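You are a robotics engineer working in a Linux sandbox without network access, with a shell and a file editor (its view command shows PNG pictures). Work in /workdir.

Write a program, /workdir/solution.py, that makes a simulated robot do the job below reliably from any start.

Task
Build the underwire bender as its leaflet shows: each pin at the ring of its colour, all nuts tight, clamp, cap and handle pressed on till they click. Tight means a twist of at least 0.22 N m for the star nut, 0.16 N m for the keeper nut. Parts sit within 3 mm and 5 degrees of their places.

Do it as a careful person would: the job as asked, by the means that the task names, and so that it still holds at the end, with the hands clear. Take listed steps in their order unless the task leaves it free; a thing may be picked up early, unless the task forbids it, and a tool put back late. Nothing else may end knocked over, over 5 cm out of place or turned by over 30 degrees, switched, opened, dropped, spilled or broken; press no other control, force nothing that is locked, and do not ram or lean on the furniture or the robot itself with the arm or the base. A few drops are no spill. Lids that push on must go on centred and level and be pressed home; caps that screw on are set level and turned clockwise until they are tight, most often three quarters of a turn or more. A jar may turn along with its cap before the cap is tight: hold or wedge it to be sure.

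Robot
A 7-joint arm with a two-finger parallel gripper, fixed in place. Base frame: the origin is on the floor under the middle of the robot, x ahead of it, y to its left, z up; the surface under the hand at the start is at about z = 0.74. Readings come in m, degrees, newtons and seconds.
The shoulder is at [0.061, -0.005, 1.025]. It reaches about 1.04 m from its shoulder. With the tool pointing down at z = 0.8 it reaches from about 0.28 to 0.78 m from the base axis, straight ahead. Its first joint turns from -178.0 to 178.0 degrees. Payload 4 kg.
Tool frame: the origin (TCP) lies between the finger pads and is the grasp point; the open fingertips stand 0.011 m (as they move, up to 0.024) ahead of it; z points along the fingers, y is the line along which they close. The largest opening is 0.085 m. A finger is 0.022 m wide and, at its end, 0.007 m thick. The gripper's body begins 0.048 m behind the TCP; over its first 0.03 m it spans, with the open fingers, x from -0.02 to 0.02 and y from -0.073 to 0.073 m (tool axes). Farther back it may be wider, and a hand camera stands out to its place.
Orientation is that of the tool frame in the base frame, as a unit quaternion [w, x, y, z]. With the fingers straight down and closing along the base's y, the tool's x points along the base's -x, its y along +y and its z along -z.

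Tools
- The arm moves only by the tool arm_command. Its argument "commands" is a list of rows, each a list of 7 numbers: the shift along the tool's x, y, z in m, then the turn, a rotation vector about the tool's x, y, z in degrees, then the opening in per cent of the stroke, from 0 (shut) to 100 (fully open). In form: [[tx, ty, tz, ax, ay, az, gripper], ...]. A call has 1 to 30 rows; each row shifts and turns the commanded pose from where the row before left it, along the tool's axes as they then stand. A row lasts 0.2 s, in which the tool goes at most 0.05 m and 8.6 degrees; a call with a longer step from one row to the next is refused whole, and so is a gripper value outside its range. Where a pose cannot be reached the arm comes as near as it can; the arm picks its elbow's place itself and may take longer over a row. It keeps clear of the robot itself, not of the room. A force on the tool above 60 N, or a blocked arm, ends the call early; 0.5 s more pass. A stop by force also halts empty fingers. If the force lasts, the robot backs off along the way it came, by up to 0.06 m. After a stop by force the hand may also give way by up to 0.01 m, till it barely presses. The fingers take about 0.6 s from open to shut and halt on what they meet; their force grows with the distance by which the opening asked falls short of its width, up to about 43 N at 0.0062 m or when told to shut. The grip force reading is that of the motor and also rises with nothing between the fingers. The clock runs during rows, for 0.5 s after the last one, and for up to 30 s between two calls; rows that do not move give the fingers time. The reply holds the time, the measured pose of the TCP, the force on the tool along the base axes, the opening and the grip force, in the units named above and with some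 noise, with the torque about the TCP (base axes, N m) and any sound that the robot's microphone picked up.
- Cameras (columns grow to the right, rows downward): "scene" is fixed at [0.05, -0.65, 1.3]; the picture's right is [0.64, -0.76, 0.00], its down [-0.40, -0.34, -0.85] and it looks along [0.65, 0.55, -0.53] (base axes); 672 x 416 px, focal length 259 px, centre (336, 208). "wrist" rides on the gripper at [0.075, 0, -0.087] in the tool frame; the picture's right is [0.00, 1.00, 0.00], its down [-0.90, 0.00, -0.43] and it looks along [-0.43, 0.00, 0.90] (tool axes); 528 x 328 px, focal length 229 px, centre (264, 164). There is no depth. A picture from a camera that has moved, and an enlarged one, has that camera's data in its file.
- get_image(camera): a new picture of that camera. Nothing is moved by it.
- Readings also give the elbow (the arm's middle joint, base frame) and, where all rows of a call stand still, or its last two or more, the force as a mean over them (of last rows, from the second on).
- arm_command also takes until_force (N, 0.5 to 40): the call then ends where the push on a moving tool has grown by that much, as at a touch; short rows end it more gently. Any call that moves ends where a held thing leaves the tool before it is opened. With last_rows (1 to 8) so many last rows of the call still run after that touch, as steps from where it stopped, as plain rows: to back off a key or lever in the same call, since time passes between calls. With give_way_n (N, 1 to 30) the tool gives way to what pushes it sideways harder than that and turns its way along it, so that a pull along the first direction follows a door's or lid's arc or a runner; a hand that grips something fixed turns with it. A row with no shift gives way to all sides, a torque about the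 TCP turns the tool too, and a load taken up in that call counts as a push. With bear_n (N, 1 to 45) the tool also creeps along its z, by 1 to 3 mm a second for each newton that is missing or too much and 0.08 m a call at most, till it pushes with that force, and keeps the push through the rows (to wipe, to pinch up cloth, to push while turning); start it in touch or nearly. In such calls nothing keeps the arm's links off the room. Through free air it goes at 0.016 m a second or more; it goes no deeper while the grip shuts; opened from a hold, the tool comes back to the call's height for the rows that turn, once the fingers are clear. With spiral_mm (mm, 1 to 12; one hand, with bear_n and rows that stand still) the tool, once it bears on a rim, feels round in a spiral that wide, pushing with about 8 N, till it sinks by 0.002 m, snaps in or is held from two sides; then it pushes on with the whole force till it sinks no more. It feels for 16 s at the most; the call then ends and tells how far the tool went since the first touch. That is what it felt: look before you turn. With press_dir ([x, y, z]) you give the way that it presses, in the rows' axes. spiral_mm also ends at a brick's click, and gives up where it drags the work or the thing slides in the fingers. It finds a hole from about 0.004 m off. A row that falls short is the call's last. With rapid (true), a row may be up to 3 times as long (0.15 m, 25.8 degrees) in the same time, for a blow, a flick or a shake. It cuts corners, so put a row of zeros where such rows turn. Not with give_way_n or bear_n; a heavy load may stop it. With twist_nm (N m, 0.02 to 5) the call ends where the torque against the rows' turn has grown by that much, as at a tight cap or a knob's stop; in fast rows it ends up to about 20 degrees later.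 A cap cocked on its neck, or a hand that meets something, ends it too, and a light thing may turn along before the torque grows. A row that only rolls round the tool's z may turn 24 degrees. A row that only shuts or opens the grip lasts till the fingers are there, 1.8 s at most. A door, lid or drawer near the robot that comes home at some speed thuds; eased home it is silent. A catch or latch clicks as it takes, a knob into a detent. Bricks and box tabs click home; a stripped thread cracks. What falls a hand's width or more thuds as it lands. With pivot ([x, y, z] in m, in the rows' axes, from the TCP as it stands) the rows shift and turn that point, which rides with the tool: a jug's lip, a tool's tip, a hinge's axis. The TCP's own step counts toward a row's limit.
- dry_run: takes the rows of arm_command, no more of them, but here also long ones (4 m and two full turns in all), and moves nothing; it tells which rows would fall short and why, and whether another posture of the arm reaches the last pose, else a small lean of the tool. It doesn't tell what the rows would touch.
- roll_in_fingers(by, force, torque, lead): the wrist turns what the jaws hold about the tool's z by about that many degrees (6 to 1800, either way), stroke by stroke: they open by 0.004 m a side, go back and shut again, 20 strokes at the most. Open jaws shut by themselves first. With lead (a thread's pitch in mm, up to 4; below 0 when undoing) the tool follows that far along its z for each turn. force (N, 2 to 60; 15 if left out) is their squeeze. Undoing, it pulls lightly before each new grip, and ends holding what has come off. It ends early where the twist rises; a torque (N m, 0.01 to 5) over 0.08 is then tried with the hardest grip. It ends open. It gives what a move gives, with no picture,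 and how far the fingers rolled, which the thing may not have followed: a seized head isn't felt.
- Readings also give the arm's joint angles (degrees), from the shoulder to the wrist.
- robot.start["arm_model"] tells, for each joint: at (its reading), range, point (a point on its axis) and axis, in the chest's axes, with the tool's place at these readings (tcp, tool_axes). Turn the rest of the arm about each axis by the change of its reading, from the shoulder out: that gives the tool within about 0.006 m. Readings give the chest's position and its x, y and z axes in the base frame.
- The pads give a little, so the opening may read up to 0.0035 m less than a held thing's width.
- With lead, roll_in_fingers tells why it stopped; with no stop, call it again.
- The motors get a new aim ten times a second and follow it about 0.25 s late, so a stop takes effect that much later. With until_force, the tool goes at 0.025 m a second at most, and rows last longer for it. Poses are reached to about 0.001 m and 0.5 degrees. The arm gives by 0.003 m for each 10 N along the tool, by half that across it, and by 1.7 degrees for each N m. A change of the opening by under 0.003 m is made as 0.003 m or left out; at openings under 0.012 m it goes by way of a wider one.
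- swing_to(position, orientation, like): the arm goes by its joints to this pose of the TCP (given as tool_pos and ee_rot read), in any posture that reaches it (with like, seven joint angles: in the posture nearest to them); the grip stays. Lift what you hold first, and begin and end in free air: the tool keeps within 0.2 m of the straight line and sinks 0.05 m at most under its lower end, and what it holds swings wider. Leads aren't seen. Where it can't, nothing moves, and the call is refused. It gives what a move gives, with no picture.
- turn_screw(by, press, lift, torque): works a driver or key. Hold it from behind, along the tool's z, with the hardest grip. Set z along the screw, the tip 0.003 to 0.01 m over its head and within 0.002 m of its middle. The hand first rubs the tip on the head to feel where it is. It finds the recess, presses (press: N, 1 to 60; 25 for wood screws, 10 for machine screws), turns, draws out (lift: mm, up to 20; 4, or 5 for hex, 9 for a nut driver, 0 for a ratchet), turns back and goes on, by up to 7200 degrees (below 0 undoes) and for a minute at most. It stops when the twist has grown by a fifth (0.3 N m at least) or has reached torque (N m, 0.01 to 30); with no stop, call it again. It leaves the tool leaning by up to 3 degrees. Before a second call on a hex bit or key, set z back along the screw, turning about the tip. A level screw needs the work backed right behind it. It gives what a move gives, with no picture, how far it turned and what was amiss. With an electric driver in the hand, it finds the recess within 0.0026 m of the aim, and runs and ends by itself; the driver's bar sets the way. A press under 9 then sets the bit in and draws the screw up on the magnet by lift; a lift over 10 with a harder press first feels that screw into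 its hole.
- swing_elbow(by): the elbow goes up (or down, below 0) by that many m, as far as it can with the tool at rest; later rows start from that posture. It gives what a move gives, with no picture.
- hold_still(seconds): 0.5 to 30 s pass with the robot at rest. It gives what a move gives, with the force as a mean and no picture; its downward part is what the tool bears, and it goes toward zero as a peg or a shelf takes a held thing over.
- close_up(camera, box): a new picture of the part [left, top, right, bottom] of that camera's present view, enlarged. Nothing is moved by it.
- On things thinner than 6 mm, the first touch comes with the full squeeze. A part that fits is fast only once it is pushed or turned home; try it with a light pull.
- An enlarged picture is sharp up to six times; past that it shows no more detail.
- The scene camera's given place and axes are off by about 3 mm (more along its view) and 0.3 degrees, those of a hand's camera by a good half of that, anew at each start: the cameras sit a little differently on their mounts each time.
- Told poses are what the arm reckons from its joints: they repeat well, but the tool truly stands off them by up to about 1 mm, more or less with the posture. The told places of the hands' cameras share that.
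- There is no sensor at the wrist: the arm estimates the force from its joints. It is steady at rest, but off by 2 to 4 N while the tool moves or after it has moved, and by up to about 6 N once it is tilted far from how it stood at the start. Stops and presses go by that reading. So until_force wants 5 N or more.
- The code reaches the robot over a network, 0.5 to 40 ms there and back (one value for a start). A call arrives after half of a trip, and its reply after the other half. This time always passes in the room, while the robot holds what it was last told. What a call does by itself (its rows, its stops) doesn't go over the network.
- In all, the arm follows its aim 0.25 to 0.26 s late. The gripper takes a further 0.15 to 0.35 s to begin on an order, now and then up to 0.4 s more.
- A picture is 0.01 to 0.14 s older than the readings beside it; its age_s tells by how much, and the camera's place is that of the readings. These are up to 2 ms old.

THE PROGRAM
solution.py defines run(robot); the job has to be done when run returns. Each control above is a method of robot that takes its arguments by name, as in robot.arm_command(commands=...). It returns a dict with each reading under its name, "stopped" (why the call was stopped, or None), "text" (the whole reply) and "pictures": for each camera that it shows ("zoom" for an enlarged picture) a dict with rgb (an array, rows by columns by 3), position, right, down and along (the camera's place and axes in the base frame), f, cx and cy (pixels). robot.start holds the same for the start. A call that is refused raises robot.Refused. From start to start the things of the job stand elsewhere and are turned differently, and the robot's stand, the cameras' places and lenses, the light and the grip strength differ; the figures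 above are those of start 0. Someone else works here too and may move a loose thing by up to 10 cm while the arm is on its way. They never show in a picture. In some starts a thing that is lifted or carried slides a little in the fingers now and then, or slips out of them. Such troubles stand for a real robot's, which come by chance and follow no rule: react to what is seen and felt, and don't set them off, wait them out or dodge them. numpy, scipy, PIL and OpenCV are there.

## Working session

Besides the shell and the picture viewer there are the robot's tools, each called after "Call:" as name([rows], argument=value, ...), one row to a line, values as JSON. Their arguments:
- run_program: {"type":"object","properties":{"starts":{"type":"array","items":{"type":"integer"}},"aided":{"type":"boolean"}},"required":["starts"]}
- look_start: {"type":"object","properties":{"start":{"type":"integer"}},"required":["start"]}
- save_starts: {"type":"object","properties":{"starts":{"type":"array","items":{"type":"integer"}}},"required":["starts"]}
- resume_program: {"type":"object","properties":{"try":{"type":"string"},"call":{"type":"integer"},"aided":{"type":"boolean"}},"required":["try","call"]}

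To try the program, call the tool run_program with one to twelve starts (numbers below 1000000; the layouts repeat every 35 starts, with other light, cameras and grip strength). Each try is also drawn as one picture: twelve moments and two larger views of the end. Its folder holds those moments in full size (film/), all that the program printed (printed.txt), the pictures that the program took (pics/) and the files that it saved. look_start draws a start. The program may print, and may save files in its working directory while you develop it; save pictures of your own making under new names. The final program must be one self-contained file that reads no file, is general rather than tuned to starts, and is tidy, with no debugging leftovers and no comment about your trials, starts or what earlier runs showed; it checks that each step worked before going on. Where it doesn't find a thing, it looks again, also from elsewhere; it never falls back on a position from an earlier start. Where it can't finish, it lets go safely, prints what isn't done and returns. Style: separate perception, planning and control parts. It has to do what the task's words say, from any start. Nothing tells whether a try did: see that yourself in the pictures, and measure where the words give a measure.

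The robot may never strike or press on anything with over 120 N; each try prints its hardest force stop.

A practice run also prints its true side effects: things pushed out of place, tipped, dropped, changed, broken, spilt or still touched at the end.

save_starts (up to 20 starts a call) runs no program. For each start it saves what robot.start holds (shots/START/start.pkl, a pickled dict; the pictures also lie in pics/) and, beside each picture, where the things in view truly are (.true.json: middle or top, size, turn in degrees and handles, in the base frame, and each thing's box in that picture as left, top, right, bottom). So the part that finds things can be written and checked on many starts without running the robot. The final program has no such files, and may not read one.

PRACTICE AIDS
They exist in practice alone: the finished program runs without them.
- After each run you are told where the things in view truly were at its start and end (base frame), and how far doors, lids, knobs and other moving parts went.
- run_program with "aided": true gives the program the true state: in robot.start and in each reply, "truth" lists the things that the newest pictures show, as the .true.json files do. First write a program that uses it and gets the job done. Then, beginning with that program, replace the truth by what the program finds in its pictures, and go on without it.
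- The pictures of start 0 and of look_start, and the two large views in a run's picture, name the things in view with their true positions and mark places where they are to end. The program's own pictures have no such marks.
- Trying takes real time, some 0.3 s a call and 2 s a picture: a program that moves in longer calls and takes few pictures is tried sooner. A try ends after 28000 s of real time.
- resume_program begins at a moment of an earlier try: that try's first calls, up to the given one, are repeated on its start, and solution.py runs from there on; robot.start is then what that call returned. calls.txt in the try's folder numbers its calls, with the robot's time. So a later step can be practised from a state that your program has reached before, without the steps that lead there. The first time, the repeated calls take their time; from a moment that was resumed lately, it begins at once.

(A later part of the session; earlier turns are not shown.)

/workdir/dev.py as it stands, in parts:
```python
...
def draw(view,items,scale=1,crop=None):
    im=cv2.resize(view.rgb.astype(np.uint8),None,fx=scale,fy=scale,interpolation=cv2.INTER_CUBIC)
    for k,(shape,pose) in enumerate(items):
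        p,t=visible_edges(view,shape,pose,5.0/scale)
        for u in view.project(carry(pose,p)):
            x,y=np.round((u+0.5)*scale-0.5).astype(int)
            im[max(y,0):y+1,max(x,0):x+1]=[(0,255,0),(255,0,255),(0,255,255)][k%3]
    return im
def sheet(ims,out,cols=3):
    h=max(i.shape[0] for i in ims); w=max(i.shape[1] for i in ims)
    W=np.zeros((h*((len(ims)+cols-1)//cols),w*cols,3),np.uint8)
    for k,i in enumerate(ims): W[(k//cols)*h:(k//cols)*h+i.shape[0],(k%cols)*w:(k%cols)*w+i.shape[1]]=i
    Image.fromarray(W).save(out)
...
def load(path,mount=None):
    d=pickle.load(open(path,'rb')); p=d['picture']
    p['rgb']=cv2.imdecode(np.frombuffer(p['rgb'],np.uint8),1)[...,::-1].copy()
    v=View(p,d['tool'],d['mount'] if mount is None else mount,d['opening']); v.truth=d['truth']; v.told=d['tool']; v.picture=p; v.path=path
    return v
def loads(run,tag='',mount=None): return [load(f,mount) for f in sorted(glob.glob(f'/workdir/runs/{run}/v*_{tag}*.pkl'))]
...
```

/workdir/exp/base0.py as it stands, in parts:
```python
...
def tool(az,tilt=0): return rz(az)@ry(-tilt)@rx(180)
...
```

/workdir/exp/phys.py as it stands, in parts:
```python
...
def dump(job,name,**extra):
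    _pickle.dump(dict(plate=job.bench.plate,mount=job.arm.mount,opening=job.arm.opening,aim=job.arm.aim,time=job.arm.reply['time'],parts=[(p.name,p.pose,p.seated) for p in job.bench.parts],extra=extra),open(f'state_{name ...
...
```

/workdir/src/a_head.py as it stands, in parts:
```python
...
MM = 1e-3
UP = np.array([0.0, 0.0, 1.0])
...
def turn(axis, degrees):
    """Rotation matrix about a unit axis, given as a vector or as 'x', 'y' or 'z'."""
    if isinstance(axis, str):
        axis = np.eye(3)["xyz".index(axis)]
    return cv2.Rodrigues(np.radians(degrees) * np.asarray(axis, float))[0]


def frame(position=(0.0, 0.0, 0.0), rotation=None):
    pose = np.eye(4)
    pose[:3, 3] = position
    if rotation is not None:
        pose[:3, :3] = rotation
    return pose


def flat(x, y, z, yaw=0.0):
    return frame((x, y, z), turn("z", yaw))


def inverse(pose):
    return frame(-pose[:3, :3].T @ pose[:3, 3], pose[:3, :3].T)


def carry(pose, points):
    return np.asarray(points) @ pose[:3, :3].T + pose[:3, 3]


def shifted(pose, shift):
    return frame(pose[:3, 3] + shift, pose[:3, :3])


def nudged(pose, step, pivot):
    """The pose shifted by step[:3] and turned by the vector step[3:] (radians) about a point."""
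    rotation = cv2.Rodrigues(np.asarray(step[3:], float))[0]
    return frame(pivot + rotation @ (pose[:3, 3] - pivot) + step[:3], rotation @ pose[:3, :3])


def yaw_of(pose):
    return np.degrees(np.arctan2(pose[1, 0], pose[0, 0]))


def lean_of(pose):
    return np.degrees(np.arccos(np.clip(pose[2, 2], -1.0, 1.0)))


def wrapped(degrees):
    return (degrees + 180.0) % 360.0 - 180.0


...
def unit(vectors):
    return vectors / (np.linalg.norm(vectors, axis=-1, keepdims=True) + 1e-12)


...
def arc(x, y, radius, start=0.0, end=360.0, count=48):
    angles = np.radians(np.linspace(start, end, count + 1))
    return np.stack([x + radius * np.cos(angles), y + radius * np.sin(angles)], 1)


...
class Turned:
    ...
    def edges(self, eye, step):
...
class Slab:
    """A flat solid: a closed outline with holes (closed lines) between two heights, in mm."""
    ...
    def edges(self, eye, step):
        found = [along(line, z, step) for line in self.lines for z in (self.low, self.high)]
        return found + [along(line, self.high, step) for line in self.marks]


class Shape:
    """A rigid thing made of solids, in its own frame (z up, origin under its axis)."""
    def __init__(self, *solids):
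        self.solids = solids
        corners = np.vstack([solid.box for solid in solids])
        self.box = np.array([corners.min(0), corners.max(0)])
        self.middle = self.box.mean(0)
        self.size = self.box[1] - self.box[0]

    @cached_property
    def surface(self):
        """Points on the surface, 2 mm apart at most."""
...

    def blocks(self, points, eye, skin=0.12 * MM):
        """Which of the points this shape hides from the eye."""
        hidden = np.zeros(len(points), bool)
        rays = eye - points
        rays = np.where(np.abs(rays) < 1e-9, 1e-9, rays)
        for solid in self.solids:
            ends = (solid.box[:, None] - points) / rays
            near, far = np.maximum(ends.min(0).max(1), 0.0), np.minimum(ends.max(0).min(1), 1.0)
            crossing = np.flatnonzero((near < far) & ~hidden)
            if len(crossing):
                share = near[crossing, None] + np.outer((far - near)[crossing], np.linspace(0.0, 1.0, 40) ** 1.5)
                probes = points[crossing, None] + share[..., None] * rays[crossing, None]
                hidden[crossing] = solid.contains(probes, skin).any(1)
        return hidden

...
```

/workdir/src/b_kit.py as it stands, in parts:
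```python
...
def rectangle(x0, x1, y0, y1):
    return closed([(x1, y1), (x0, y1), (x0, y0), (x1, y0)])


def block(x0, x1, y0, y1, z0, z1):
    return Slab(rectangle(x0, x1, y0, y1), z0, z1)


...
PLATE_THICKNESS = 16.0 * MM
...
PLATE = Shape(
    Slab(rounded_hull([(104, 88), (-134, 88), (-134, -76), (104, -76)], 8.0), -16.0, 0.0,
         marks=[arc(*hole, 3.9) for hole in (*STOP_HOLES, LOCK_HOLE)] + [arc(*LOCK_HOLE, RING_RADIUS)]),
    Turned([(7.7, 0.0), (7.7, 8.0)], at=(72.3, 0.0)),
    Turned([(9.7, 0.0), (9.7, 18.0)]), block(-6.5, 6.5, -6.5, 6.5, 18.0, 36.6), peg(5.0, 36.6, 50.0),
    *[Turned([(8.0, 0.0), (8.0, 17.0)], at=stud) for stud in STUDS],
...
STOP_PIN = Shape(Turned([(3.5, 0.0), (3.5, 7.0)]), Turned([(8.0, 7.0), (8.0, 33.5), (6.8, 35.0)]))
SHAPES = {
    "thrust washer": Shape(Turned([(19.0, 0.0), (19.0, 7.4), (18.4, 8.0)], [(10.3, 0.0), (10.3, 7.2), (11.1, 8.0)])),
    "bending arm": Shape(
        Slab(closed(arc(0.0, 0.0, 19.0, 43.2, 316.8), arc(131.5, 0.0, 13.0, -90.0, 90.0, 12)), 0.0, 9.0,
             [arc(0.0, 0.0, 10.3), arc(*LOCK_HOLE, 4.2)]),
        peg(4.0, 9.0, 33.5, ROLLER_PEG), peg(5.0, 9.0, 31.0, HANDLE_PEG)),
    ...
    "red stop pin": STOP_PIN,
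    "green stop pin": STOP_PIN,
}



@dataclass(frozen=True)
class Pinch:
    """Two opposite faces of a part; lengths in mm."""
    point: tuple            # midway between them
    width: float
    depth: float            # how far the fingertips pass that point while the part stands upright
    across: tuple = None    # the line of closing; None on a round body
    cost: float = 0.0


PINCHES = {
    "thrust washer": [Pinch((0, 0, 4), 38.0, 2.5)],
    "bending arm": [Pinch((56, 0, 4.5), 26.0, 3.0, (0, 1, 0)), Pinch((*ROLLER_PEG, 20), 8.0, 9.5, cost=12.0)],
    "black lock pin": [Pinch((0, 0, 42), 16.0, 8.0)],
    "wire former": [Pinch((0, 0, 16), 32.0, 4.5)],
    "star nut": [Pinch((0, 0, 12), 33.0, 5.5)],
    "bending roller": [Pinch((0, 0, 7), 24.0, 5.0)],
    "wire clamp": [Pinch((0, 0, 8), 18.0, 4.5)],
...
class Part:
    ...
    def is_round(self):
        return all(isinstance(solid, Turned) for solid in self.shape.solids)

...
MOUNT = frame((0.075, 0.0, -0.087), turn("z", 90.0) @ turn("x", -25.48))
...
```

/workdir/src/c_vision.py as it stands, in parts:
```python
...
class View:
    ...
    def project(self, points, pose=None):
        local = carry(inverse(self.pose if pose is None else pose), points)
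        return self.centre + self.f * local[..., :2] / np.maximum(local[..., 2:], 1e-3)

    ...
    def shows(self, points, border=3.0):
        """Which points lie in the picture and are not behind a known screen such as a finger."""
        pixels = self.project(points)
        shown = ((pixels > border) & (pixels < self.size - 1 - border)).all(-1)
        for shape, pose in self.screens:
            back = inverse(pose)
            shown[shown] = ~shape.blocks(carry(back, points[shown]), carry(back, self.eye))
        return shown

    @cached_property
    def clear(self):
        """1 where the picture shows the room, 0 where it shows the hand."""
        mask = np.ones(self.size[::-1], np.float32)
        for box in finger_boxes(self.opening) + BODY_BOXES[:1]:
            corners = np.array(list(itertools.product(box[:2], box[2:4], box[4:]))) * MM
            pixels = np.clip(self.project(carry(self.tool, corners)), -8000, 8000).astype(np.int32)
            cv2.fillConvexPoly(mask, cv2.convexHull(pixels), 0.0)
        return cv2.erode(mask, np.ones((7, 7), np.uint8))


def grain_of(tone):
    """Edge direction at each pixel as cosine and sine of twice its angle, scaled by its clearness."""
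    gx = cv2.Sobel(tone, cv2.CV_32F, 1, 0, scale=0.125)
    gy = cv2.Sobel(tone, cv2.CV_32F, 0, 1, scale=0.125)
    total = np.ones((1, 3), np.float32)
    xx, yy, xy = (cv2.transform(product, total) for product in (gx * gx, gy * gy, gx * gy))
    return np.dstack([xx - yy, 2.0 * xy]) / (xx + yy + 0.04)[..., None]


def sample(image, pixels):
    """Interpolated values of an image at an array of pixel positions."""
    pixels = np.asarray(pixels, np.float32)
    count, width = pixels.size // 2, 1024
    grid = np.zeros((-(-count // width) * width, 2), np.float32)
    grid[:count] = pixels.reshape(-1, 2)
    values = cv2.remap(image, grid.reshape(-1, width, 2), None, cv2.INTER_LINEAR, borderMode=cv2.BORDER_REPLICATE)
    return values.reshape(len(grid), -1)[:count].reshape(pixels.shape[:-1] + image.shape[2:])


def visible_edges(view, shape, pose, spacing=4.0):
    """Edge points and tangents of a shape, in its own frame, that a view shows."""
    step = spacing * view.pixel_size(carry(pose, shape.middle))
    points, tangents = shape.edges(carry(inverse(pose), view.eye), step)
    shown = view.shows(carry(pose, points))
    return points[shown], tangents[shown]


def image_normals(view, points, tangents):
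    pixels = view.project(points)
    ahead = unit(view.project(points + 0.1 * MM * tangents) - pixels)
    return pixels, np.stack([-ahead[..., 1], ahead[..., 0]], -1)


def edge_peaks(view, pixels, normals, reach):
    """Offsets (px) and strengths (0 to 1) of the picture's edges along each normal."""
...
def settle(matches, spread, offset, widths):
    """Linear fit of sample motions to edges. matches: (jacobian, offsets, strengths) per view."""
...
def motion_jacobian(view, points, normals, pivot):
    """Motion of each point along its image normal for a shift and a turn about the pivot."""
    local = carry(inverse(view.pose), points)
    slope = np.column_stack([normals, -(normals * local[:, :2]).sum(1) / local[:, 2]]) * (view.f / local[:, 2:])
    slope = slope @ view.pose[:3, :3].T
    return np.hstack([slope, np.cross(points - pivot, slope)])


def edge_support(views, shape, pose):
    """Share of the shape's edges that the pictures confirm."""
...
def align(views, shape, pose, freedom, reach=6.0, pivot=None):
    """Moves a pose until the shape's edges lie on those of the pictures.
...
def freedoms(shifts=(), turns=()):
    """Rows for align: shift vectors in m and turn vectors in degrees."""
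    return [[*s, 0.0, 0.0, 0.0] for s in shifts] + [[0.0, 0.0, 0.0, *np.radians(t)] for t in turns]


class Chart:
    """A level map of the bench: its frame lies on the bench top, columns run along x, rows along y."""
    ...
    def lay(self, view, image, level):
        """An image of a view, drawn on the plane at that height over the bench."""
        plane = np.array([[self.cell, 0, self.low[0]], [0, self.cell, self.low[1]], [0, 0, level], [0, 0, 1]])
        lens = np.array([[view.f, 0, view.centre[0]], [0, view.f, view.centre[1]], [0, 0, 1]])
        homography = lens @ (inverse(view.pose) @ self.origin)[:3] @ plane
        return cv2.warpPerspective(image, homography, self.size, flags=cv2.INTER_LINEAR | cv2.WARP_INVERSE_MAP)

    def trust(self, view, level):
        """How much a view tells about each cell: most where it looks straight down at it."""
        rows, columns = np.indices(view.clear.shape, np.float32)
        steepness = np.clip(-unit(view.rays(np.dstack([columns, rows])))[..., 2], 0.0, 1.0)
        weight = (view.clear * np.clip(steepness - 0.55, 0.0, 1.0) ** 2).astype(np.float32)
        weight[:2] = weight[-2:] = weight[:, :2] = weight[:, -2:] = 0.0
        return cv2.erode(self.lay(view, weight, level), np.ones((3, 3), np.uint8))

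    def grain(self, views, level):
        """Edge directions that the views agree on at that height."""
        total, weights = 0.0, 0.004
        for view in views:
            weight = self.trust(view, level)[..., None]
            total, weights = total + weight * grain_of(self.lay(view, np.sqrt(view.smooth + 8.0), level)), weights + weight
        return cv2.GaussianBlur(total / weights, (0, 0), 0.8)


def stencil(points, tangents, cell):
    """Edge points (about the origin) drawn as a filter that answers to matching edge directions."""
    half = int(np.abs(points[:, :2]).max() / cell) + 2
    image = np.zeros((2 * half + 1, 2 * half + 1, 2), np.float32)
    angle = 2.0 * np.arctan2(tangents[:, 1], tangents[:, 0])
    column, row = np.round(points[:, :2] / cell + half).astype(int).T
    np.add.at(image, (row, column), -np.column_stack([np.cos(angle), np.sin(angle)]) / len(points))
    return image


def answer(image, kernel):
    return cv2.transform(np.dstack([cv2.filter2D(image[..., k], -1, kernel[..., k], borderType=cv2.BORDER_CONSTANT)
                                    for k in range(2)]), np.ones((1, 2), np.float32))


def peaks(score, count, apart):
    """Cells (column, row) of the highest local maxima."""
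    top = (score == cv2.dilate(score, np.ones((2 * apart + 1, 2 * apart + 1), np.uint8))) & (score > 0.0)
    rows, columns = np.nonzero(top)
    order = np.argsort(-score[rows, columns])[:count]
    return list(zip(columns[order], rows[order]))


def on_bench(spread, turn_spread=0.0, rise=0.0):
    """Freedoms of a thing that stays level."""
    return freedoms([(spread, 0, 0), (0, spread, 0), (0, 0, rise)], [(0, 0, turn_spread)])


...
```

```bash
cd /workdir && cat >> src/c_vision.py <<'EOF'


def calibrate(views, plate):
    """Fits the plate's pose and the camera's place on the hand to pictures from many sides."""
    mount, moved = MOUNT, np.zeros(12)
    spread = np.array([3 * MM] * 3 + [1e-9, 1e-9, 0.02] + [3 * MM] * 3 + [0.004] * 3)
    for width in (5.0, 3.0, 2.0, 1.5, 1.2, 1.2):
        matches = []
        for view in views:
            view.pose = view.tool @ mount
            points, tangents = visible_edges(view, PLATE, plate, 3.0)
            if len(points) > 20:
                points, axes = carry(plate, points), view.tool[:3, :3]
                pixels, normals = image_normals(view, points, tangents @ plate[:3, :3].T)
                of_plate = motion_jacobian(view, points, normals, plate[:3, 3])
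                of_camera = -motion_jacobian(view, points, normals, view.eye)
                matches.append((np.hstack([of_plate, of_camera[:, :3] @ axes, of_camera[:, 3:] @ axes]),
                                *edge_peaks(view, pixels, normals, 2.5 * width + 1.0)))
        step = settle(matches, spread, moved, np.geomspace(width, max(width / 1.5, 0.8), 6))
        plate, mount, moved = nudged(plate, step[:6], plate[:3, 3]), nudged(mount, step[6:], mount[:3, 3]), moved + step
    for view in views:
        view.pose = view.tool @ mount
    return plate, mount
EOF
cat > exp/data.py <<'EOF'
from dev import *
import os
RUNS=sorted([os.path.basename(r) for r in glob.glob('runs/010_start*')+glob.glob('runs/018_start*')],key=lambda r:int(r.split('start')[1]))
def survey(run):
    f=f'runs/{run}/cal.pkl'
    if not os.path.exists(f):
        P=pickle.load(open(f'runs/{run}/plate.pkl','rb'))['plate']
        pickle.dump(calibrate(loads(run,'survey')+loads(run,'hand'),P),open(f,'wb'))
    plate,mount=pickle.load(open(f,'rb'))
    V=loads(run,'survey',mount); T={}
    for v in V+loads(run,'hand',mount):
        for t in v.truth: T[(t['name'],tuple(t['centre']))]=t
    return V,plate,mount,list(T.values())
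EOF
python3 -c "
from exp.data import *
import collections
C=collections.defaultdict(list)
for run in RUNS:
    V,plate,mount,T=survey(run); H=loads(run,'hand',mount)
    L=[t for t in T if 'leaflet' in t['name'] and 'bender' in t['name']][0]
    print(run,plate[:3,3]*1e3,'%.2f'%yaw_of(plate),(mount-MOUNT)[:3,3]*1e3,'%.2f %.2f'%(edge_support(V,PLATE,plate),edge_support(H,PLATE,plate)),np.round(carry(inverse(plate),L['centre'])*1e3),round(wrapped(L['yaw']-yaw_of(plate))),L['tilt'],L['size'],L['foot_top_z'], 'f %.0f'%V[0].f, sum(t['name'] in SHAPES for t in T))
print({t['name']:t['size'] for t in T if t['name'] not in SHAPES})
"
```

```text
010_start0 [569.88 192.19 755.51] -89.88 [-0.66  0.04 -1.21] 0.78 0.79 [ -6. 240. 117.] -3 0 [0.42, 0.193, 0.265] [0.74, 1.005] f 229 17
018_start1 [618.25  90.71 755.92] -90.03 [-0.28  0.36  0.76] 0.83 0.79 [-30. 236. 117.] 1 0 [0.42, 0.193, 0.265] [0.74, 1.005] f 229 17Traceback (most recent call last):
  File "<string>", line 7, in <module>
    L=[t for t in T if 'leaflet' in t['name'] and 'bender' in t['name']][0]
      ~~~~~~~~~~~~~~~~~~~~~~~~~~~~~~~~~~~~~~~~~~~~~~~~~~~~~~~~~~~~~~~~~~^^^
IndexError: list index out of range
```

```bash
cd /workdir && python3 -c "
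from exp.data import *
for run in RUNS:
    V,plate,mount,T=survey(run); H=loads(run,'hand',mount)
    L=[t for t in T if 'leaflet' in t['name'] and 'bender' in t['name']]
    print(run,plate[:3,3]*1e3,'%.2f'%yaw_of(plate),(mount-MOUNT)[:3,3]*1e3,'%.2f %.2f'%(edge_support(V,PLATE,plate),edge_support(H,PLATE,plate)),[(np.round(carry(inverse(plate),L['centre'])*1e3),round(wrapped(L['yaw']-yaw_of(plate))),L['size']) for L in L], 'f %.0f'%V[0].f, sum(t['name'] in SHAPES for t in T))
print({t['name']:t['size'] for t in T if t['name'] not in SHAPES})
ims=[]
for run in RUNS[:15]:
    V,plate,mount,T=survey(run); ims.append(V[-1].rgb.astype(np.uint8)[:260])
sheet(ims,'v/a.png',3)
"
```

```text
010_start0 [569.88 192.19 755.51] -89.88 [-0.66  0.04 -1.21] 0.78 0.79 [(array([ -6., 240., 117.]), -3, [0.42, 0.193, 0.265])] f 229 17
018_start1 [618.25  90.71 755.92] -90.03 [-0.28  0.36  0.76] 0.83 0.79 [(array([-30., 236., 117.]), 1, [0.42, 0.193, 0.265])] f 229 17
018_start2 [668.93 191.18 755.86] -89.99 [-1.27 -1.99  2.6 ] 0.82 0.82 [] f 229 17
018_start3 [668.81  90.44 755.47] -90.07 [1.51 0.83 0.05] 0.83 0.83 [(array([-38., 271., 118.]), -1, [0.42, 0.193, 0.265])] f 229 16
018_start4 [619.29 189.93 754.78] -90.12 [0.54 1.79 2.97] 0.77 0.76 [(array([-20., 254., 118.]), 1, [0.42, 0.193, 0.265])] f 229 17
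018_start5 [518.53 141.37 754.15] -90.03 [-2.82 -0.86  2.71] 0.79 0.75 [] f 229 16
018_start6 [618.14 191.96 754.94] -89.89 [-0.07  0.71  2.68] 0.80 0.80 [] f 229 16
010_start7 [568.83 190.62 755.19] -90.05 [-0.05 -0.18 -1.43] 0.82 0.79 [] f 229 16
018_start8 [619.14  90.46 755.84] -90.08 [ 1.51  1.23 -2.32] 0.82 0.80 [] f 229 17
018_start9 [519.26  90.88 755.43] -90.03 [ 1.93 -0.53 -2.84] 0.81 0.79 [] f 229 17
018_start10 [669.22 141.4  756.05] -89.94 [-0.44 -1.72  1.52] 0.74 0.73 [(array([-11., 262., 117.]), 0, [0.42, 0.193, 0.265])] f 229 17
018_start11 [569.94 140.8  755.76] -90.04 [-1.02  1.55  0.89] 0.82 0.80 [(array([-11., 240., 117.]), -3, [0.42, 0.193, 0.265])] f 229 17
010_start12 [ 396.23 -408.34  756.11] -134.97 [ 2.   -1.47 -4.41] 0.83 0.78 [] f 229 17
018_start13 [518.88 141.42 755.02] -90.01 [-0.33  0.15 -1.31] 0.80 0.77 [] f 229 17
018_start14 [519.13  91.1  755.81] -90.00 [ 0.98  0.89 -0.73] 0.84 0.81 [] f 229 16
{}
```

View /workdir/v/a.png

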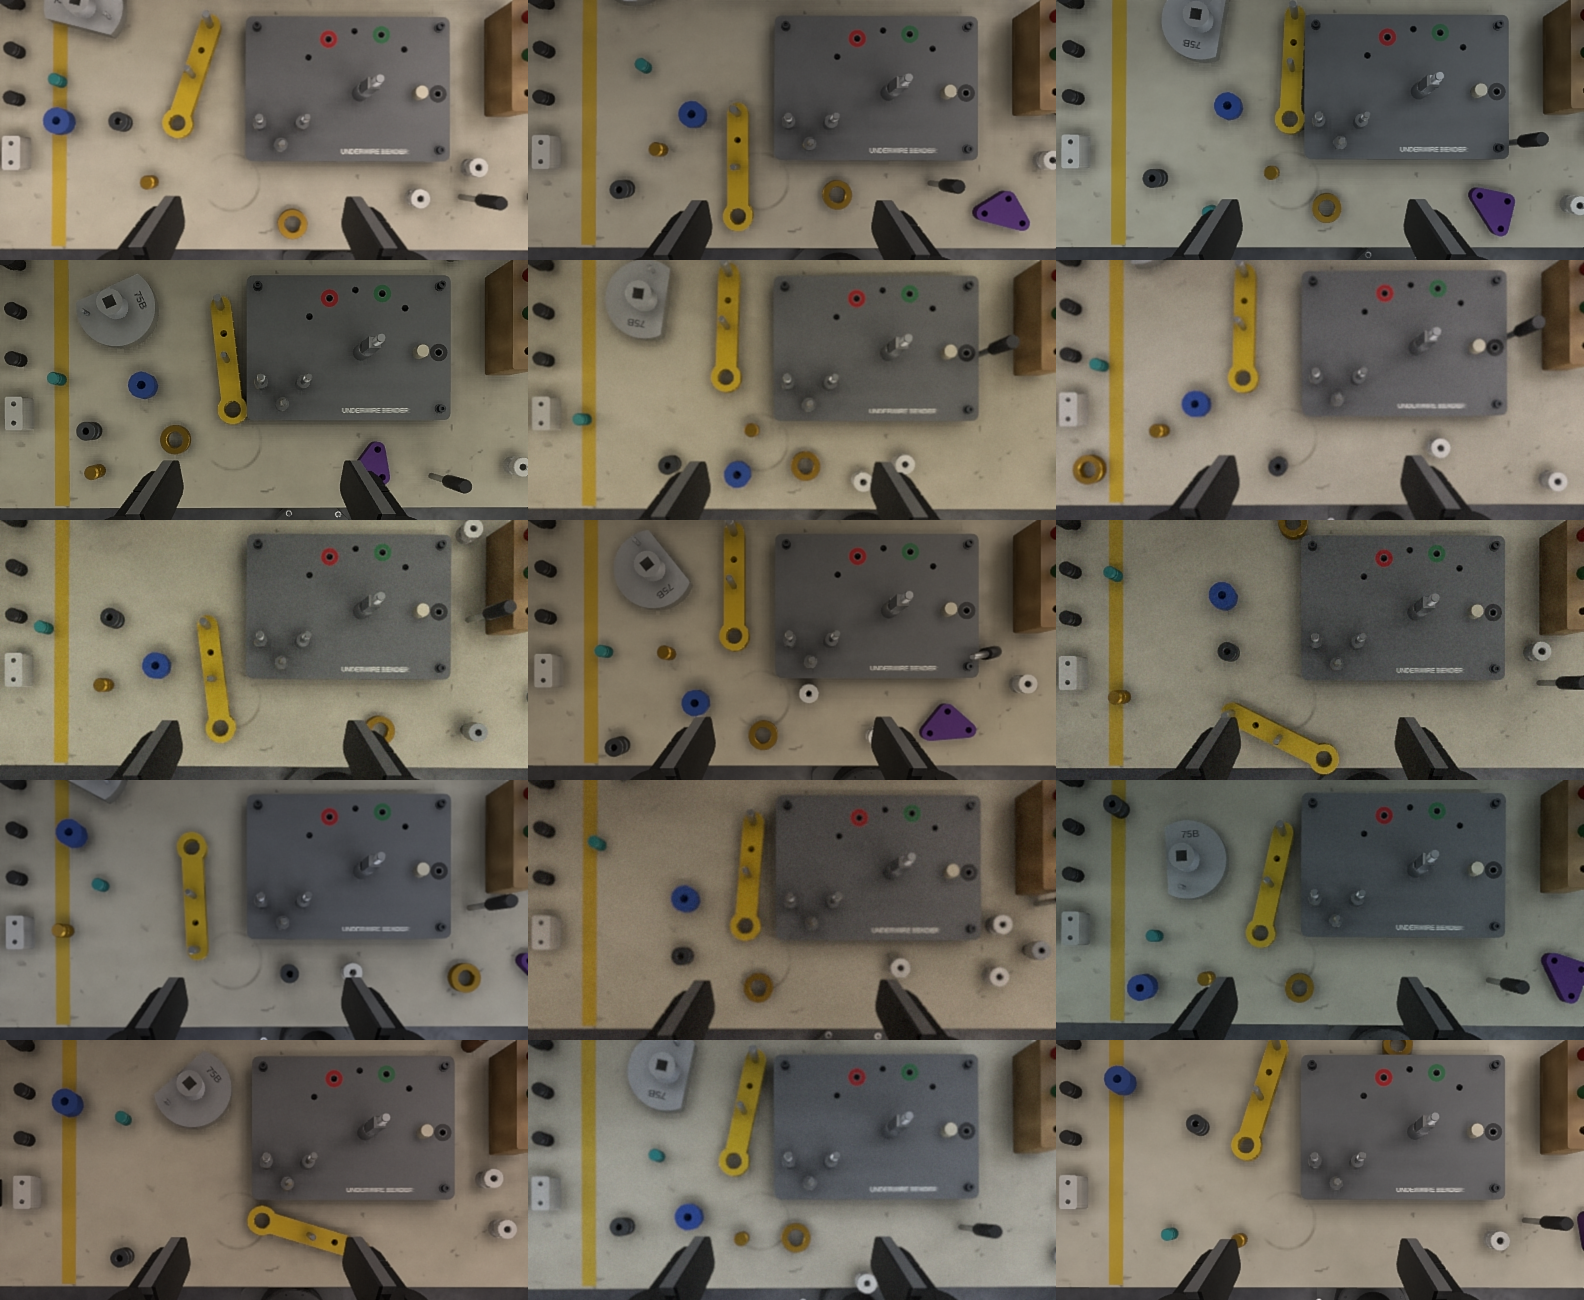

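```bash
cd /workdir && cat >> exp/data.py <<'EOF'
def tpose(t,plate=None):
    sh=SHAPES[t['name']]
    R=turn('z',t['yaw']-105)@turn('y',t['tilt']) if t['tilt']>60 else turn('z',t['yaw'])
    return frame(np.array(t['centre'])-R@sh.middle,R)
EOF
cat > exp/col.py <<'EOF'
from exp.data import *
import collections
C=collections.defaultdict(list)
def tint(rgb,white):
    q=np.sqrt((rgb+4)/(white+4)); l=q.mean(-1)
    return np.stack([l,(q[...,0]-q[...,1])/(l+0.3),((q[...,0]+q[...,1])/2-q[...,2])/(l+0.3)],-1)
for run in RUNS:
    V,plate,mount,T=survey(run)
    g=np.mgrid[-0.4:0.4:0.01,-0.2:0.1:0.01].reshape(2,-1).T; g=g[(g[:,0]<-0.16)|(g[:,0]>0.22)|(g[:,1]<-0.1)]
    P=carry(plate,np.column_stack([g,np.full(len(g),-0.016)]))
    per=[sample(v.rgb,v.project(P[v.shows(P)])) for v in V]
    white=np.median(np.vstack(per),0); print(run,white,[int(np.median(p)) for p in per if len(p)])
    for t in T:
        if t['name'] not in SHAPES or (t['tilt']>20): continue
        sh=SHAPES[t['name']]; pose=tpose(t); pose=align(V,sh,pose,on_bench(2*MM,2.0),3.0)
        for v in V:
            eye=carry(inverse(pose),v.eye); s=sh.surface; s=s[::max(len(s)//300,1)]
            if t['name']=='black lock pin': s=s[s[:,2]>0.03]
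            ok=~sh.blocks(s,eye,1.0*MM)&v.shows(carry(pose,s))
            if v.shows(carry(pose,s)).mean()>0.8:
                C[t['name']].append(np.median(tint(sample(v.rgb,v.project(carry(pose,s[ok]))),white),0))
for n,c in C.items():
    c=np.array(c); print('%16s'%n,len(c),np.median(c,0),np.percentile(c,2,0),np.percentile(c,98,0))
EOF
python3 exp/col.py
```

```text
010_start0 [165.62 150.31 129.71] [152, 147, 161, 138, 117, 137, 137, 150]
018_start1 [133.35 121.98 104.85] [131, 130, 127, 126, 103, 112, 115, 114]
018_start2 [128.13 126.22 114.  ] [133, 133, 127, 117, 115, 116, 111, 125]
018_start3 [125.   117.65  97.58] [121, 112, 113, 106, 97, 102, 111, 110]
018_start4 [153.47 139.85 114.  ] [137, 147, 140, 119, 109, 125, 127, 126]
018_start5 [155.31 142.74 124.91] [148, 149, 140, 138, 130, 128, 142]
018_start6 [145.62 138.63 115.25] [136, 137, 133, 136, 133, 127, 120, 139]
010_start7 [126.61 112.3   92.08] [122, 110, 116, 104, 86, 103, 100, 103]
018_start8 [131.99 126.45 109.07] [132, 129, 126, 116, 120, 123, 114, 118]
018_start9 [122.56 117.75 108.96] [127, 122, 125, 102, 119, 110, 118]
018_start10 [140.65 125.5  104.09] [139, 133, 122, 119, 110, 109, 128, 110]
018_start11 [117.83 121.34 111.  ] [142, 120, 120, 104, 111, 104, 122, 104]
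010_start12 [138.6  122.86 104.96] [132, 126, 122, 110, 97, 106, 114, 111]
018_start13 [144.33 139.48 126.78] [144, 146, 138, 121, 128, 121, 139]
018_start14 [151.89 140.25 123.  ] [139, 161, 155, 131, 129, 131, 129, 135]
   thrust washer 34 [0.72 0.07 0.24] [0.63 0.06 0.18] [0.82 0.08 0.31]
     bending arm 49 [0.76 0.04 0.24] [0.66 0.03 0.17] [0.85 0.05 0.32]
  black lock pin 43 [ 0.6  -0.01 -0.02] [ 0.53 -0.01 -0.05] [ 0.7  0.  -0. ]
  green stop pin 57 [ 0.68 -0.13  0.05] [ 0.64 -0.17  0.02] [ 0.72 -0.08  0.07]
    red stop pin 42 [0.67 0.32 0.17] [0.61 0.25 0.14] [0.72 0.38 0.18]
     wire former 40 [ 0.88 -0.02 -0.06] [ 0.79 -0.03 -0.06] [ 1.   -0.01 -0.04]
    guide roller 101 [ 1.05 -0.01 -0.04] [ 0.92 -0.02 -0.05] [ 1.16 -0.01 -0.03]
    keeper plate 29 [ 0.71  0.11 -0.24] [ 0.6   0.1  -0.25] [ 0.86  0.13 -0.21]
        star nut 39 [ 0.73 -0.11 -0.33] [ 0.67 -0.12 -0.35] [ 0.79 -0.09 -0.3 ]
      keeper nut 67 [ 0.94 -0.01 -0.04] [ 0.79 -0.02 -0.06] [ 1.19 -0.01 -0.02]
      roller cap 40 [ 0.76 -0.16 -0.1 ] [ 0.7  -0.2  -0.13] [ 0.83 -0.11 -0.06]
  bending roller 34 [ 0.62 -0.02 -0.04] [ 0.56 -0.02 -0.06] [ 0.7  -0.01 -0.03]
      wire clamp 25 [0.75 0.06 0.17] [0.7  0.04 0.1 ] [0.83 0.08 0.3 ]
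      arm handle 3 [0.65 0.09 0.09] [0.63 0.08 0.09] [0.68 0.1  0.12]
```

```bash
cd /workdir && cat > exp/leaf.py <<'EOF'
from exp.data import *
ims=[]
for run in ['010_start0','018_start1','018_start3','018_start4','018_start10','018_start11']:
    V,plate,mount,T=survey(run)
    L=[t for t in T if 'leaflet' in t['name'] and 'bender' in t['name']][0]
    sh=Shape(block(-210,210,0,297,-1,0))
    best=None
    for lean in (24,28,32,36):
        pose=flat(*L['centre'][:2],plate[2,3]-0.016,L['yaw'])@frame((0,-0.0965,0.001),turn('x',90-lean))
        R=pose[:3,:3]
        pose=align(V[2:6],sh,pose,on_bench(5*MM,2.0,2*MM)+freedoms(turns=[R[:,0]*4]),6.0,pivot=pose[:3,3])
        s=edge_support(V[2:6],sh,pose)
        if best is None or s>best[0]: best=(s,pose)
    s,pose=best; q=inverse(plate)@pose
    print(run,'%.2f'%s,q[:3,3]*1e3,round(yaw_of(q),1),round(90-lean_of(q),1),np.round(carry(inverse(plate),L['centre'])*1e3))
    if run in('018_start1','018_start3'): ims+=[draw(v,[(sh,pose)]) for v in V[3:6]]
sheet(ims,'v/a.png',3)
EOF
python3 exp/leaf.py
```

```text
010_start0 0.91 [-12.32 145.57 -13.04] -3.3 30.3 [ -6. 240. 117.]
018_start1 0.94 [-27.68 139.14 -12.49] 1.3 30.1 [-30. 236. 117.]
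018_start3 0.97 [-38.98 174.88 -11.29] -1.2 30.7 [-38. 271. 118.]
018_start4 0.93 [-16.31 157.15 -11.54] 1.1 30.7 [-20. 254. 118.]
018_start10 0.92 [-11.86 165.44 -12.33] -0.0 30.4 [-11. 262. 117.]
018_start11 0.92 [-16.19 144.83 -12.73] -3.2 30.0 [-11. 240. 117.]
```

View /workdir/v/a.png

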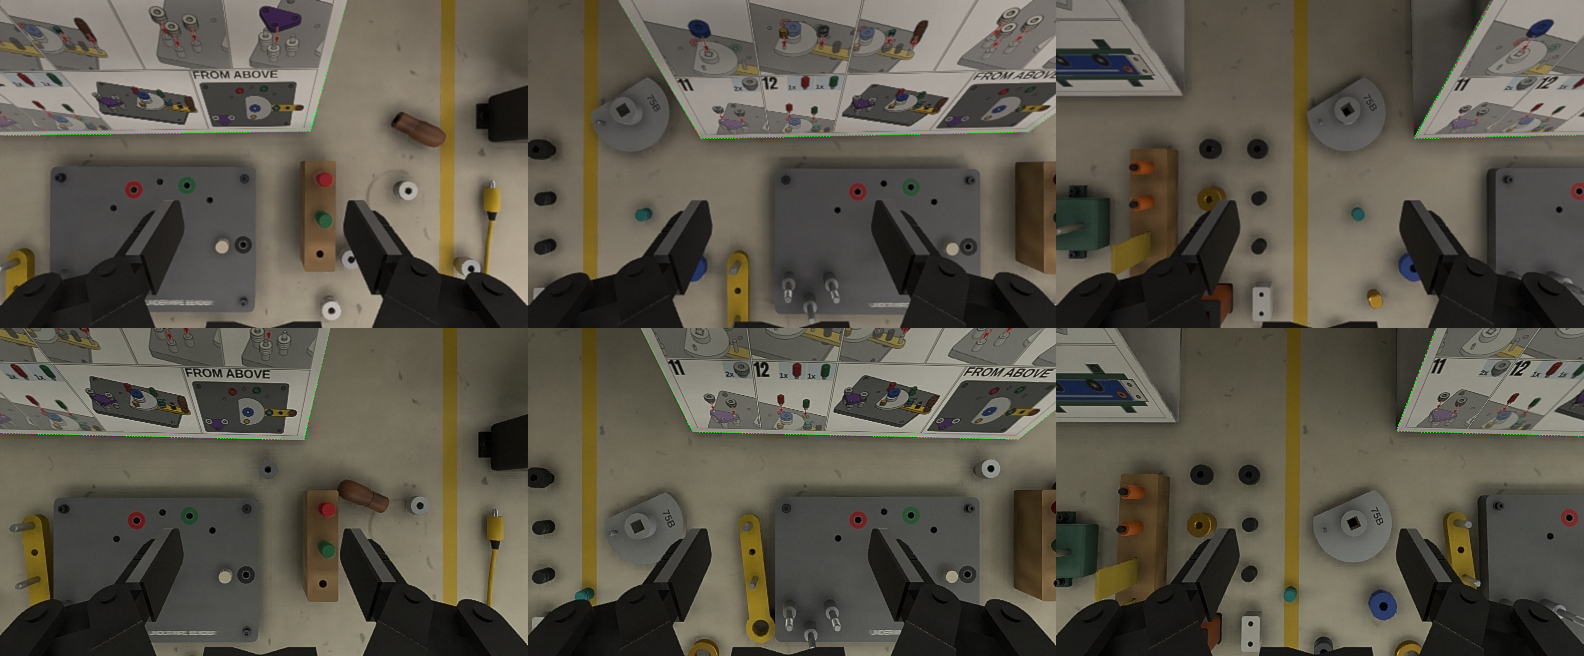

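```bash
cd /workdir && python3 - <<'EOF'
import re
p='src/a_head.py'; s=open(p).read()
old=s[s.index("    @cached_property\n    def surface"):s.index("    def blocks(self")]
new='''    @cached_property
    def surface(self):
        """Points on the surface: 2 mm apart, or more on large solids."""
        found = []
        for solid in self.solids:
            step = max(2.0 * MM, np.ptp(solid.box, axis=0).max() / 80.0)
            axes = [np.linspace(low + 0.2 * MM, high - 0.2 * MM, int((high - low) / step) + 2) for low, high in solid.box.T]
            grid = np.stack(np.meshgrid(*axes, indexing="ij"), -1)
            inside = solid.contains(grid, 0.0)
            found.append(grid[inside & ~ndimage.binary_erosion(inside)])
        return np.vstack(found)

    @cached_property
    def spots(self):
        """A few hundred of the surface points, evenly scattered."""
        return np.random.default_rng(0).permutation(self.surface)[:300]

    def contains(self, points, skin):
        return np.any([solid.contains(points, skin) for solid in self.solids], axis=0)

'''
s=s.replace(old,new); open(p,'w').write(s)
p='src/b_kit.py'; s=open(p).read()
s=s.replace('''    "green stop pin": STOP_PIN,
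}


''','''    "green stop pin": STOP_PIN,
    "pin rack": Shape(Slab(rectangle(-21.0, 21.0, -65.0, 65.0), 0.0, 30.0, marks=[arc(0.0, y, 3.9) for y in (-44, 0, 44)])),
    "leaflet": Shape(block(-210.0, 210.0, 0.0, 300.0, -7.0, 0.0)),
}
LEAFLET_LEAN = 30.0
RACK_HOLE_FLOOR = 23.0 * MM

# Colours against that of the bench: lightness, how far it may vary, redness, yellowness.
TINTS = {
    "thrust washer": (0.72, 0.13, 0.07, 0.24), "bending arm": (0.78, 0.13, 0.04, 0.26),
    "black lock pin": (0.55, 0.15, -0.01, -0.02), "wire former": (0.88, 0.13, -0.02, -0.055),
    "star nut": (0.73, 0.13, -0.11, -0.33), "bending roller": (0.62, 0.11, -0.02, -0.04),
    "wire clamp": (0.75, 0.14, 0.06, 0.2), "arm handle": (0.65, 0.13, 0.09, 0.09),
    "roller cap": (0.76, 0.13, -0.16, -0.1), "guide roller": (1.08, 0.16, -0.01, -0.04),
    "keeper plate": (0.71, 0.14, 0.11, -0.24), "keeper nut": (0.95, 0.22, -0.01, -0.04),
    "red stop pin": (0.67, 0.14, 0.32, 0.17), "green stop pin": (0.68, 0.14, -0.13, 0.05),
    "pin rack": (0.8, 0.15, 0.07, 0.1), "leaflet": (1.0, 0.3, -0.01, -0.03),
}
TAPE_TINT = (0.88, 0.15, 0.05, 0.27)
LOOK_ALIKES = ("bending roller", "guide roller", "keeper nut")

''')
open(p,'w').write(s)
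EOF
cat > src/d_scene.py <<'EOF'


def tint_of(rgb, white):
    """Lightness, redness and yellowness of colours, against the colour of the bench."""
    tones = np.sqrt((rgb + 4.0) / (np.asarray(white, np.float32) + 4.0))
    red, green, blue = tones[..., 0], tones[..., 1], tones[..., 2]
    lightness = (red + green + blue) / 3.0
    return np.stack([lightness, (red - green) / (lightness + 0.3), ((red + green) / 2.0 - blue) / (lightness + 0.3)], -1)


def likeness(tints, wanted):
    """From 0 to 1: how well colours match an entry of TINTS."""
    lightness, leeway, *hue = wanted
    hue_leeway = 0.022 + 0.25 * np.hypot(*hue)
    misfit = ((tints[..., 0] - lightness) / leeway) ** 2 + ((tints[..., 1:] - hue) ** 2).sum(-1) / hue_leeway ** 2
    return np.exp(-0.5 * misfit).astype(np.float32)


def bench_colour(views, plate):
    """The usual colour of the bench top round the plate."""
    x, y = np.mgrid[-0.4:0.4:0.01, -0.2:0.1:0.01].reshape(2, -1)
    points = np.column_stack([x, y, np.full(len(x), -PLATE_THICKNESS)])
    points = carry(plate, points[((points < PLATE.box[0] - 0.02) | (points > PLATE.box[1] + 0.02))[:, :2].any(1)])
    return np.median(np.vstack([sample(view.rgb, view.project(points[view.shows(points)])) for view in views]), 0)


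def colour_support(views, white, name, pose):
    """How well the visible surface of a part at that pose has the part's colour."""
    shape, found = SHAPES[name], []
    for view in views:
        points = shape.spots[~shape.blocks(shape.spots, carry(inverse(pose), view.eye), 0.8 * MM)]
        points = carry(pose, points)
        pixels = view.project(points[view.shows(points)])
        found.append(likeness(tint_of(sample(view.smooth, pixels), white), TINTS[name]))
    found = np.concatenate(found)
    return float(found.sum() / (len(found) + 10.0))


def attitudes(name, tumbled):
    """Poses in which a thing may rest on a level floor, with its middle over the origin."""
    shape, rotations = SHAPES[name], [np.eye(3)]
    if name == "leaflet":
        return [frame(3.5 * MM * UP, turn("x", 90.0 - LEAFLET_LEAN))]
    if shape.is_round and (tumbled or shape.size[2] > 2.0 * shape.size[0]):
        rotations.append(turn("y", 90.0))
    if tumbled and name not in REVERSIBLE:
        rotations.append(turn("y", 180.0))
    return [frame(-(rotation @ shape.middle) + np.abs(rotation[2]) @ shape.size / 2.0 * UP, rotation) for rotation in rotations]


def resting_freedom(shape, pose, spread):
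    """How a resting part's pose may differ from a guess: level things stay level, lying ones may lean."""
    if shape.is_round and abs(pose[2, 2]) > 0.9:
        return on_bench(spread, 0.0, 0.6 * MM)
    if shape.is_round:
        return on_bench(spread, 6.0, spread) + freedoms(turns=[8.0 * unit(np.cross(pose[:3, 2], UP))])
    return on_bench(spread, 4.0, 0.6 * MM)


@dataclass(eq=False)
class Sighting:
    score: float
    name: str
    pose: np.ndarray


class Finder:
    """Looks for things of known shape and colour in a few views of an area of the bench."""

    def __init__(self, views, white, origin, low, high):
        self.views, self.white = views, white
        self.charts = [Chart(origin, low, high, cell) for cell in (1.5 * MM, 3.0 * MM)]
        self.layers = {}

    def _layer(self, chart, level):
        key = (chart.cell, round(level / (2.0 * MM)))
        if key not in self.layers:
            self.layers[key] = (chart.grain(self.views, level), tint_of(chart.colour(self.views, level), self.white))
        return self.layers[key]

    def _guesses(self, name, rest, count):
        """Poses at which the outline and the colour of a thing seen from above match best."""
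        shape = SHAPES[name]
        chart = self.charts[int(shape.size.max() > 0.06)]
        points, tangents = shape.edges(carry(inverse(rest), 10.0 * UP), chart.cell / 2.0)
        points, tangents = carry(rest, points), tangents @ rest[:3, :3].T
        near = np.abs(points[:, 2, None] - points[:, 2]) < 3.0 * MM
        main = near[np.argmax(near.sum(1) * (1.0 + 10.0 * np.minimum(points[:, 2], 0.06) * shape.is_round))]
        level, body = points[main, 2].mean(), carry(rest, shape.spots)
        grain, tints = self._layer(chart, level)
        colour = likeness(tints, TINTS[name])
        radius = np.abs(points[main, :2]).max()
        turns = 1 if shape.is_round and abs(rest[2, 2]) > 0.9 else int(4.5 * radius / chart.cell)
        best, yaws = np.zeros(chart.size[::-1], np.float32), np.zeros(chart.size[::-1], np.float32)
        for yaw in np.arange(turns) * 360.0 / turns:
            rotation = turn("z", yaw)
            score = answer(grain, stencil(points[main] @ rotation.T, tangents[main] @ rotation.T, chart.cell))
            score *= 0.1 + cv2.filter2D(colour, -1, footprint(body @ rotation.T, chart.cell))
            yaws[score > best] = yaw
            best = np.maximum(best, score)
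        return [frame(chart.points(cell), chart.origin[:3, :3] @ turn("z", yaws[cell[::-1]])) @ rest
                for cell in peaks(best, count, 4)]

    def rate(self, name, pose, spread=3.0 * MM):
        """A guess fitted to the pictures and rated by edges and colour."""
        shape = SHAPES[name]
        views = [view for view in self.views if view.shows(carry(pose, shape.spots[:20])).any()]
        pose = align(views, shape, pose, resting_freedom(shape, pose, spread), 3.0)
        if not views:
            return Sighting(0.0, name, pose)
        return Sighting(edge_support(views, shape, pose) * colour_support(views, self.white, name, pose) ** 0.5, name, pose)

    def sightings(self, name, floors=(0.0,), tumbled=False, count=6):
        guesses = [guess for floor in floors for rest in attitudes(name, tumbled)
                   for guess in self._guesses(name, shifted(rest, floor * UP), count)]
        return sorted((self.rate(name, guess) for guess in guesses), key=lambda sighting: -sighting.score)
EOF
python3 - <<'EOF'
p='/workdir/src/c_vision.py'; s=open(p).read()
s=s.replace('''        return cv2.GaussianBlur(total / weights, (0, 0), 0.8)

''','''        return cv2.GaussianBlur(total / weights, (0, 0), 0.8)

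    def colour(self, views, level):
        """The views' mean colour at that height; black where none shows it."""
        total, weights = 0.0, 1e-6
        for view in views:
            weight = self.trust(view, level)[..., None]
            total, weights = total + weight * self.lay(view, view.smooth, level), weights + weight
        return total / weights

''')
s=s.replace('''def answer(image, kernel):''','''def footprint(points, cell):
    """Points (about the origin) drawn as a filter that averages what lies under them."""
    half = int(np.abs(points[:, :2]).max() / cell) + 2
    image = np.zeros((2 * half + 1, 2 * half + 1), np.float32)
    column, row = np.round(points[:, :2] / cell + half).astype(int).T
    image[row, column] = 1.0
    return image / image.sum()


def answer(image, kernel):''')
open(p,'w').write(s)
p='/workdir/src/a_head.py'; s=open(p).read()
s=s.replace('''        self.size = self.box[1] - self.box[0]

''','''        self.size = self.box[1] - self.box[0]
        self.is_round = all(isinstance(solid, Turned) for solid in solids)

''')
open(p,'w').write(s)
p='/workdir/src/b_kit.py'; s=open(p).read()
s=s.replace('''        return all(isinstance(solid, Turned) for solid in self.shape.solids)''','''        return self.shape.is_round''')
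s=s.replace('''LOOK_ALIKES =''','''REVERSIBLE = ("thrust washer", "bending roller", "guide roller", "keeper plate")
LOOK_ALIKES =''')
open(p,'w').write(s)
EOF
cat > exp/find.py <<'EOF'
from exp.data import *
for run in RUNS[int(sys.argv[1]):int(sys.argv[2])]:
    V,plate,mount,T=survey(run); t0=time.time()
    white=bench_colour(V,plate); origin=shifted(plate,-PLATE_THICKNESS*UP)
    for v in V: v.screens.append((PLATE,plate))
    F=Finder(V,white,origin,(-0.52,-0.26),(0.5,0.3)); print(run)
    for name in TINTS:
        t=time.time(); S=F.sightings(name,(RACK_HOLE_FLOOR,) if 'stop' in name else (0.0,)); out=[]
        for s in S[:6]:
            m=carry(s.pose,SHAPES[name].middle); near=min(T,key=lambda t:np.linalg.norm(t['centre']-m)); d=np.linalg.norm(near['centre']-m)
            tag=('OK' if near['name']==name else near['name'][:9]) if d<0.012 else str(np.round(carry(inverse(plate),m)[:2]*1e3).astype(int))
            out.append('%.2f %s'%(s.score,tag))
        print('  %15s %.1fs'%(name,time.time()-t),' | '.join(out))
EOF
python3 exp/find.py 0 2
```

```text
010_start0
    thrust washer 0.8s 0.64 OK | 0.42 [-229  -36] | 0.32 [-500   -1] | 0.30 [-499   59] | 0.21 [-190   83] | 0.16 roller ca
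      bending arm 2.7s 0.60 OK | 0.31 [-199   56] | 0.18 [-390  232] | 0.17 [-381   29] | 0.12 [-386 -100] | 0.12 [367 227]
   black lock pin 4.7s 0.54 OK | 0.36 [-485  115] | 0.35 [-430  113] | 0.34 [483 247] | 0.33 [426 157] | 0.31 [441 139]
      wire former 1.8s 0.70 OK | 0.47 [-354  101] | 0.31 [73 12] | 0.30 [129 183] | 0.29 [-98 -53] | 0.20 [ 74 -53]
         star nut 0.2s 0.66 OK | 0.08 [270 150] | 0.05 bending r | 0.03 black thu | 0.03 [-502  124] | 0.01 [-501   -4]
   bending roller 0.7s 0.58 OK | 0.43 [-502  121] | 0.35 black thu | 0.25 weight ca | 0.22 [-443   -5] | 0.00 [98  0]
       wire clamp 0.6s 0.52 OK | 0.34 [-187   93] | 0.32 [-229  -36] | 0.28 thrust wa | 0.27 [-385   -8] | 0.22 [-386  -58]
       arm handle 1.3s 0.61 OK | 0.31 [201  75] | 0.25 [176  74] | 0.23 [201  49] | 0.23 [184   4] | 0.21 red stop 
       roller cap 0.4s 0.44 OK | 0.00 [28 75] | 0.00 [ 98 -70] | 0.00 [98 82] | 0.00 [-128   84] | 0.00 [98  0]
     guide roller 0.2s 0.73 OK | 0.68 OK | 0.43 end stop | 0.42 keeper nu | 0.40 keeper nu | 0.40 end stop
     keeper plate 0.8s 0.63 OK | 0.09 [170 272] | 0.06 [ 345 -220] | 0.06 [ 180 -221] | 0.05 star nut | 0.02 [234  49]
       keeper nut 0.5s 0.68 OK | 0.65 OK | 0.54 guide rol | 0.50 guide rol | 0.44 end stop | 0.42 end stop
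     red stop pin 2.7s 0.40 OK | 0.27 [-472  -77] | 0.22 OK | 0.19 [-487  -75] | 0.18 [-460  -85] | 0.17 [-461  -70]
   green stop pin 2.1s 0.33 OK | 0.14 OK | 0.11 [205  45] | 0.09 [202  31] | 0.09 [-379    1] | 0.07 [473 228]
         pin rack 1.6s 0.37 [186  40] | 0.25 [227  39] | 0.22 [184  70] | 0.17 [209  71] | 0.12 bending a | 0.11 bending a
          leaflet 6.4s 0.19 [-251  175] | 0.17 [-201   28] | 0.16 [-298  175] | 0.16 [-289   25] | 0.16 [-195  179] | 0.15 [-177   28]
018_start1
    thrust washer 0.6s 0.65 OK | 0.35 [-188 -156] | 0.30 balance w | 0.27 balance w | 0.23 [-194  -29] | 0.19 keeper nu
      bending arm 3.1s 0.60 OK | 0.20 [-389  -10] | 0.19 [-389   45] | 0.18 [-389 -114] | 0.15 [360 189] | 0.15 [360 227]Traceback (most recent call last):
  File "/workdir/exp/find.py", line 8, in <module>
    t=time.time(); S=F.sightings(name,(RACK_HOLE_FLOOR,) if 'stop' in name else (0.0,)); out=[]
                     ~~~~~~~~~~~^^^^^^^^^^^^^^^^^^^^^^^^^^^^^^^^^^^^^^^^^^^^^^^^^^^^^^^
  File "src", line 834, in sightings
  File "src", line 834, in <genexpr>
  File "src", line 829, in rate
  File "src", line 752, in colour_support
  File "src", line 494, in sample
cv2.error: OpenCV(4.12.0) /io/opencv/modules/imgproc/src/imgwarp.cpp:1703: error: (-215:Assertion failed) !_map1.empty() in function 'remap'
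```

```bash
cd /workdir && python3 - <<'EOF'
p='/workdir/src/c_vision.py'; s=open(p).read()
s=s.replace("grid = np.zeros((-(-count // width) * width, 2), np.float32)","grid = np.zeros(((count // width + 1) * width, 2), np.float32)")
open(p,'w').write(s)
p='/workdir/src/d_scene.py'; s=open(p).read()
s=s.replace('''        main = near[np.argmax(near.sum(1) * (1.0 + 10.0 * np.minimum(points[:, 2], 0.06) * shape.is_round))]
''','''        main = near[np.argmax(near.sum(1) * np.interp(points[:, 2], (0.0, 0.08, 0.1), (1.0, 1.8, 0.0)))]
''')
open(p,'w').write(s)
EOF
cat > exp/t2.py <<'EOF'
from exp.data import *
V,plate,mount,T=survey('010_start0')
white=bench_colour(V,plate); origin=shifted(plate,-PLATE_THICKNESS*UP)
F=Finder(V,white,origin,(-0.52,-0.26),(0.5,0.3)); ch=F.charts[0]
g,t=F._layer(ch,0.014)
a=ch.colour(V,0.014).astype(np.uint8)[::-1]
hsv=np.dstack([(np.arctan2(g[...,1],g[...,0])/np.pi*90+90),np.full(g.shape[:2],255),np.linalg.norm(g,axis=2)*255]).astype(np.uint8)
b=cv2.cvtColor(hsv,cv2.COLOR_HSV2RGB)[::-1]
c=(np.dstack([likeness(t,TINTS[n]) for n in ('guide roller','wire former','pin rack')])*255).astype(np.uint8)[::-1]
rack=[s for s in F.sightings('pin rack')][0]
d=np.hstack([draw(v,[(SHAPES['pin rack'],rack.pose)],3)[max(int(v.project(rack.pose[:3,3])[1])*3-186,0):,max(int(v.project(rack.pose[:3,3])[0])*3-113,0):][:373,:226] for v in (V[0],V[1],V[3])])
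sheet([a,b,c,d],'v/a.png',2)
print((inverse(plate)@rack.pose)[:3,3],edge_support(V,SHAPES['pin rack'],rack.pose),colour_support(V,white,'pin rack',rack.pose))
EOF
python3 exp/t2.py
```

```text
[ 0.19  0.04 -0.01] 0.5231750388682019 0.49588799476623535
```

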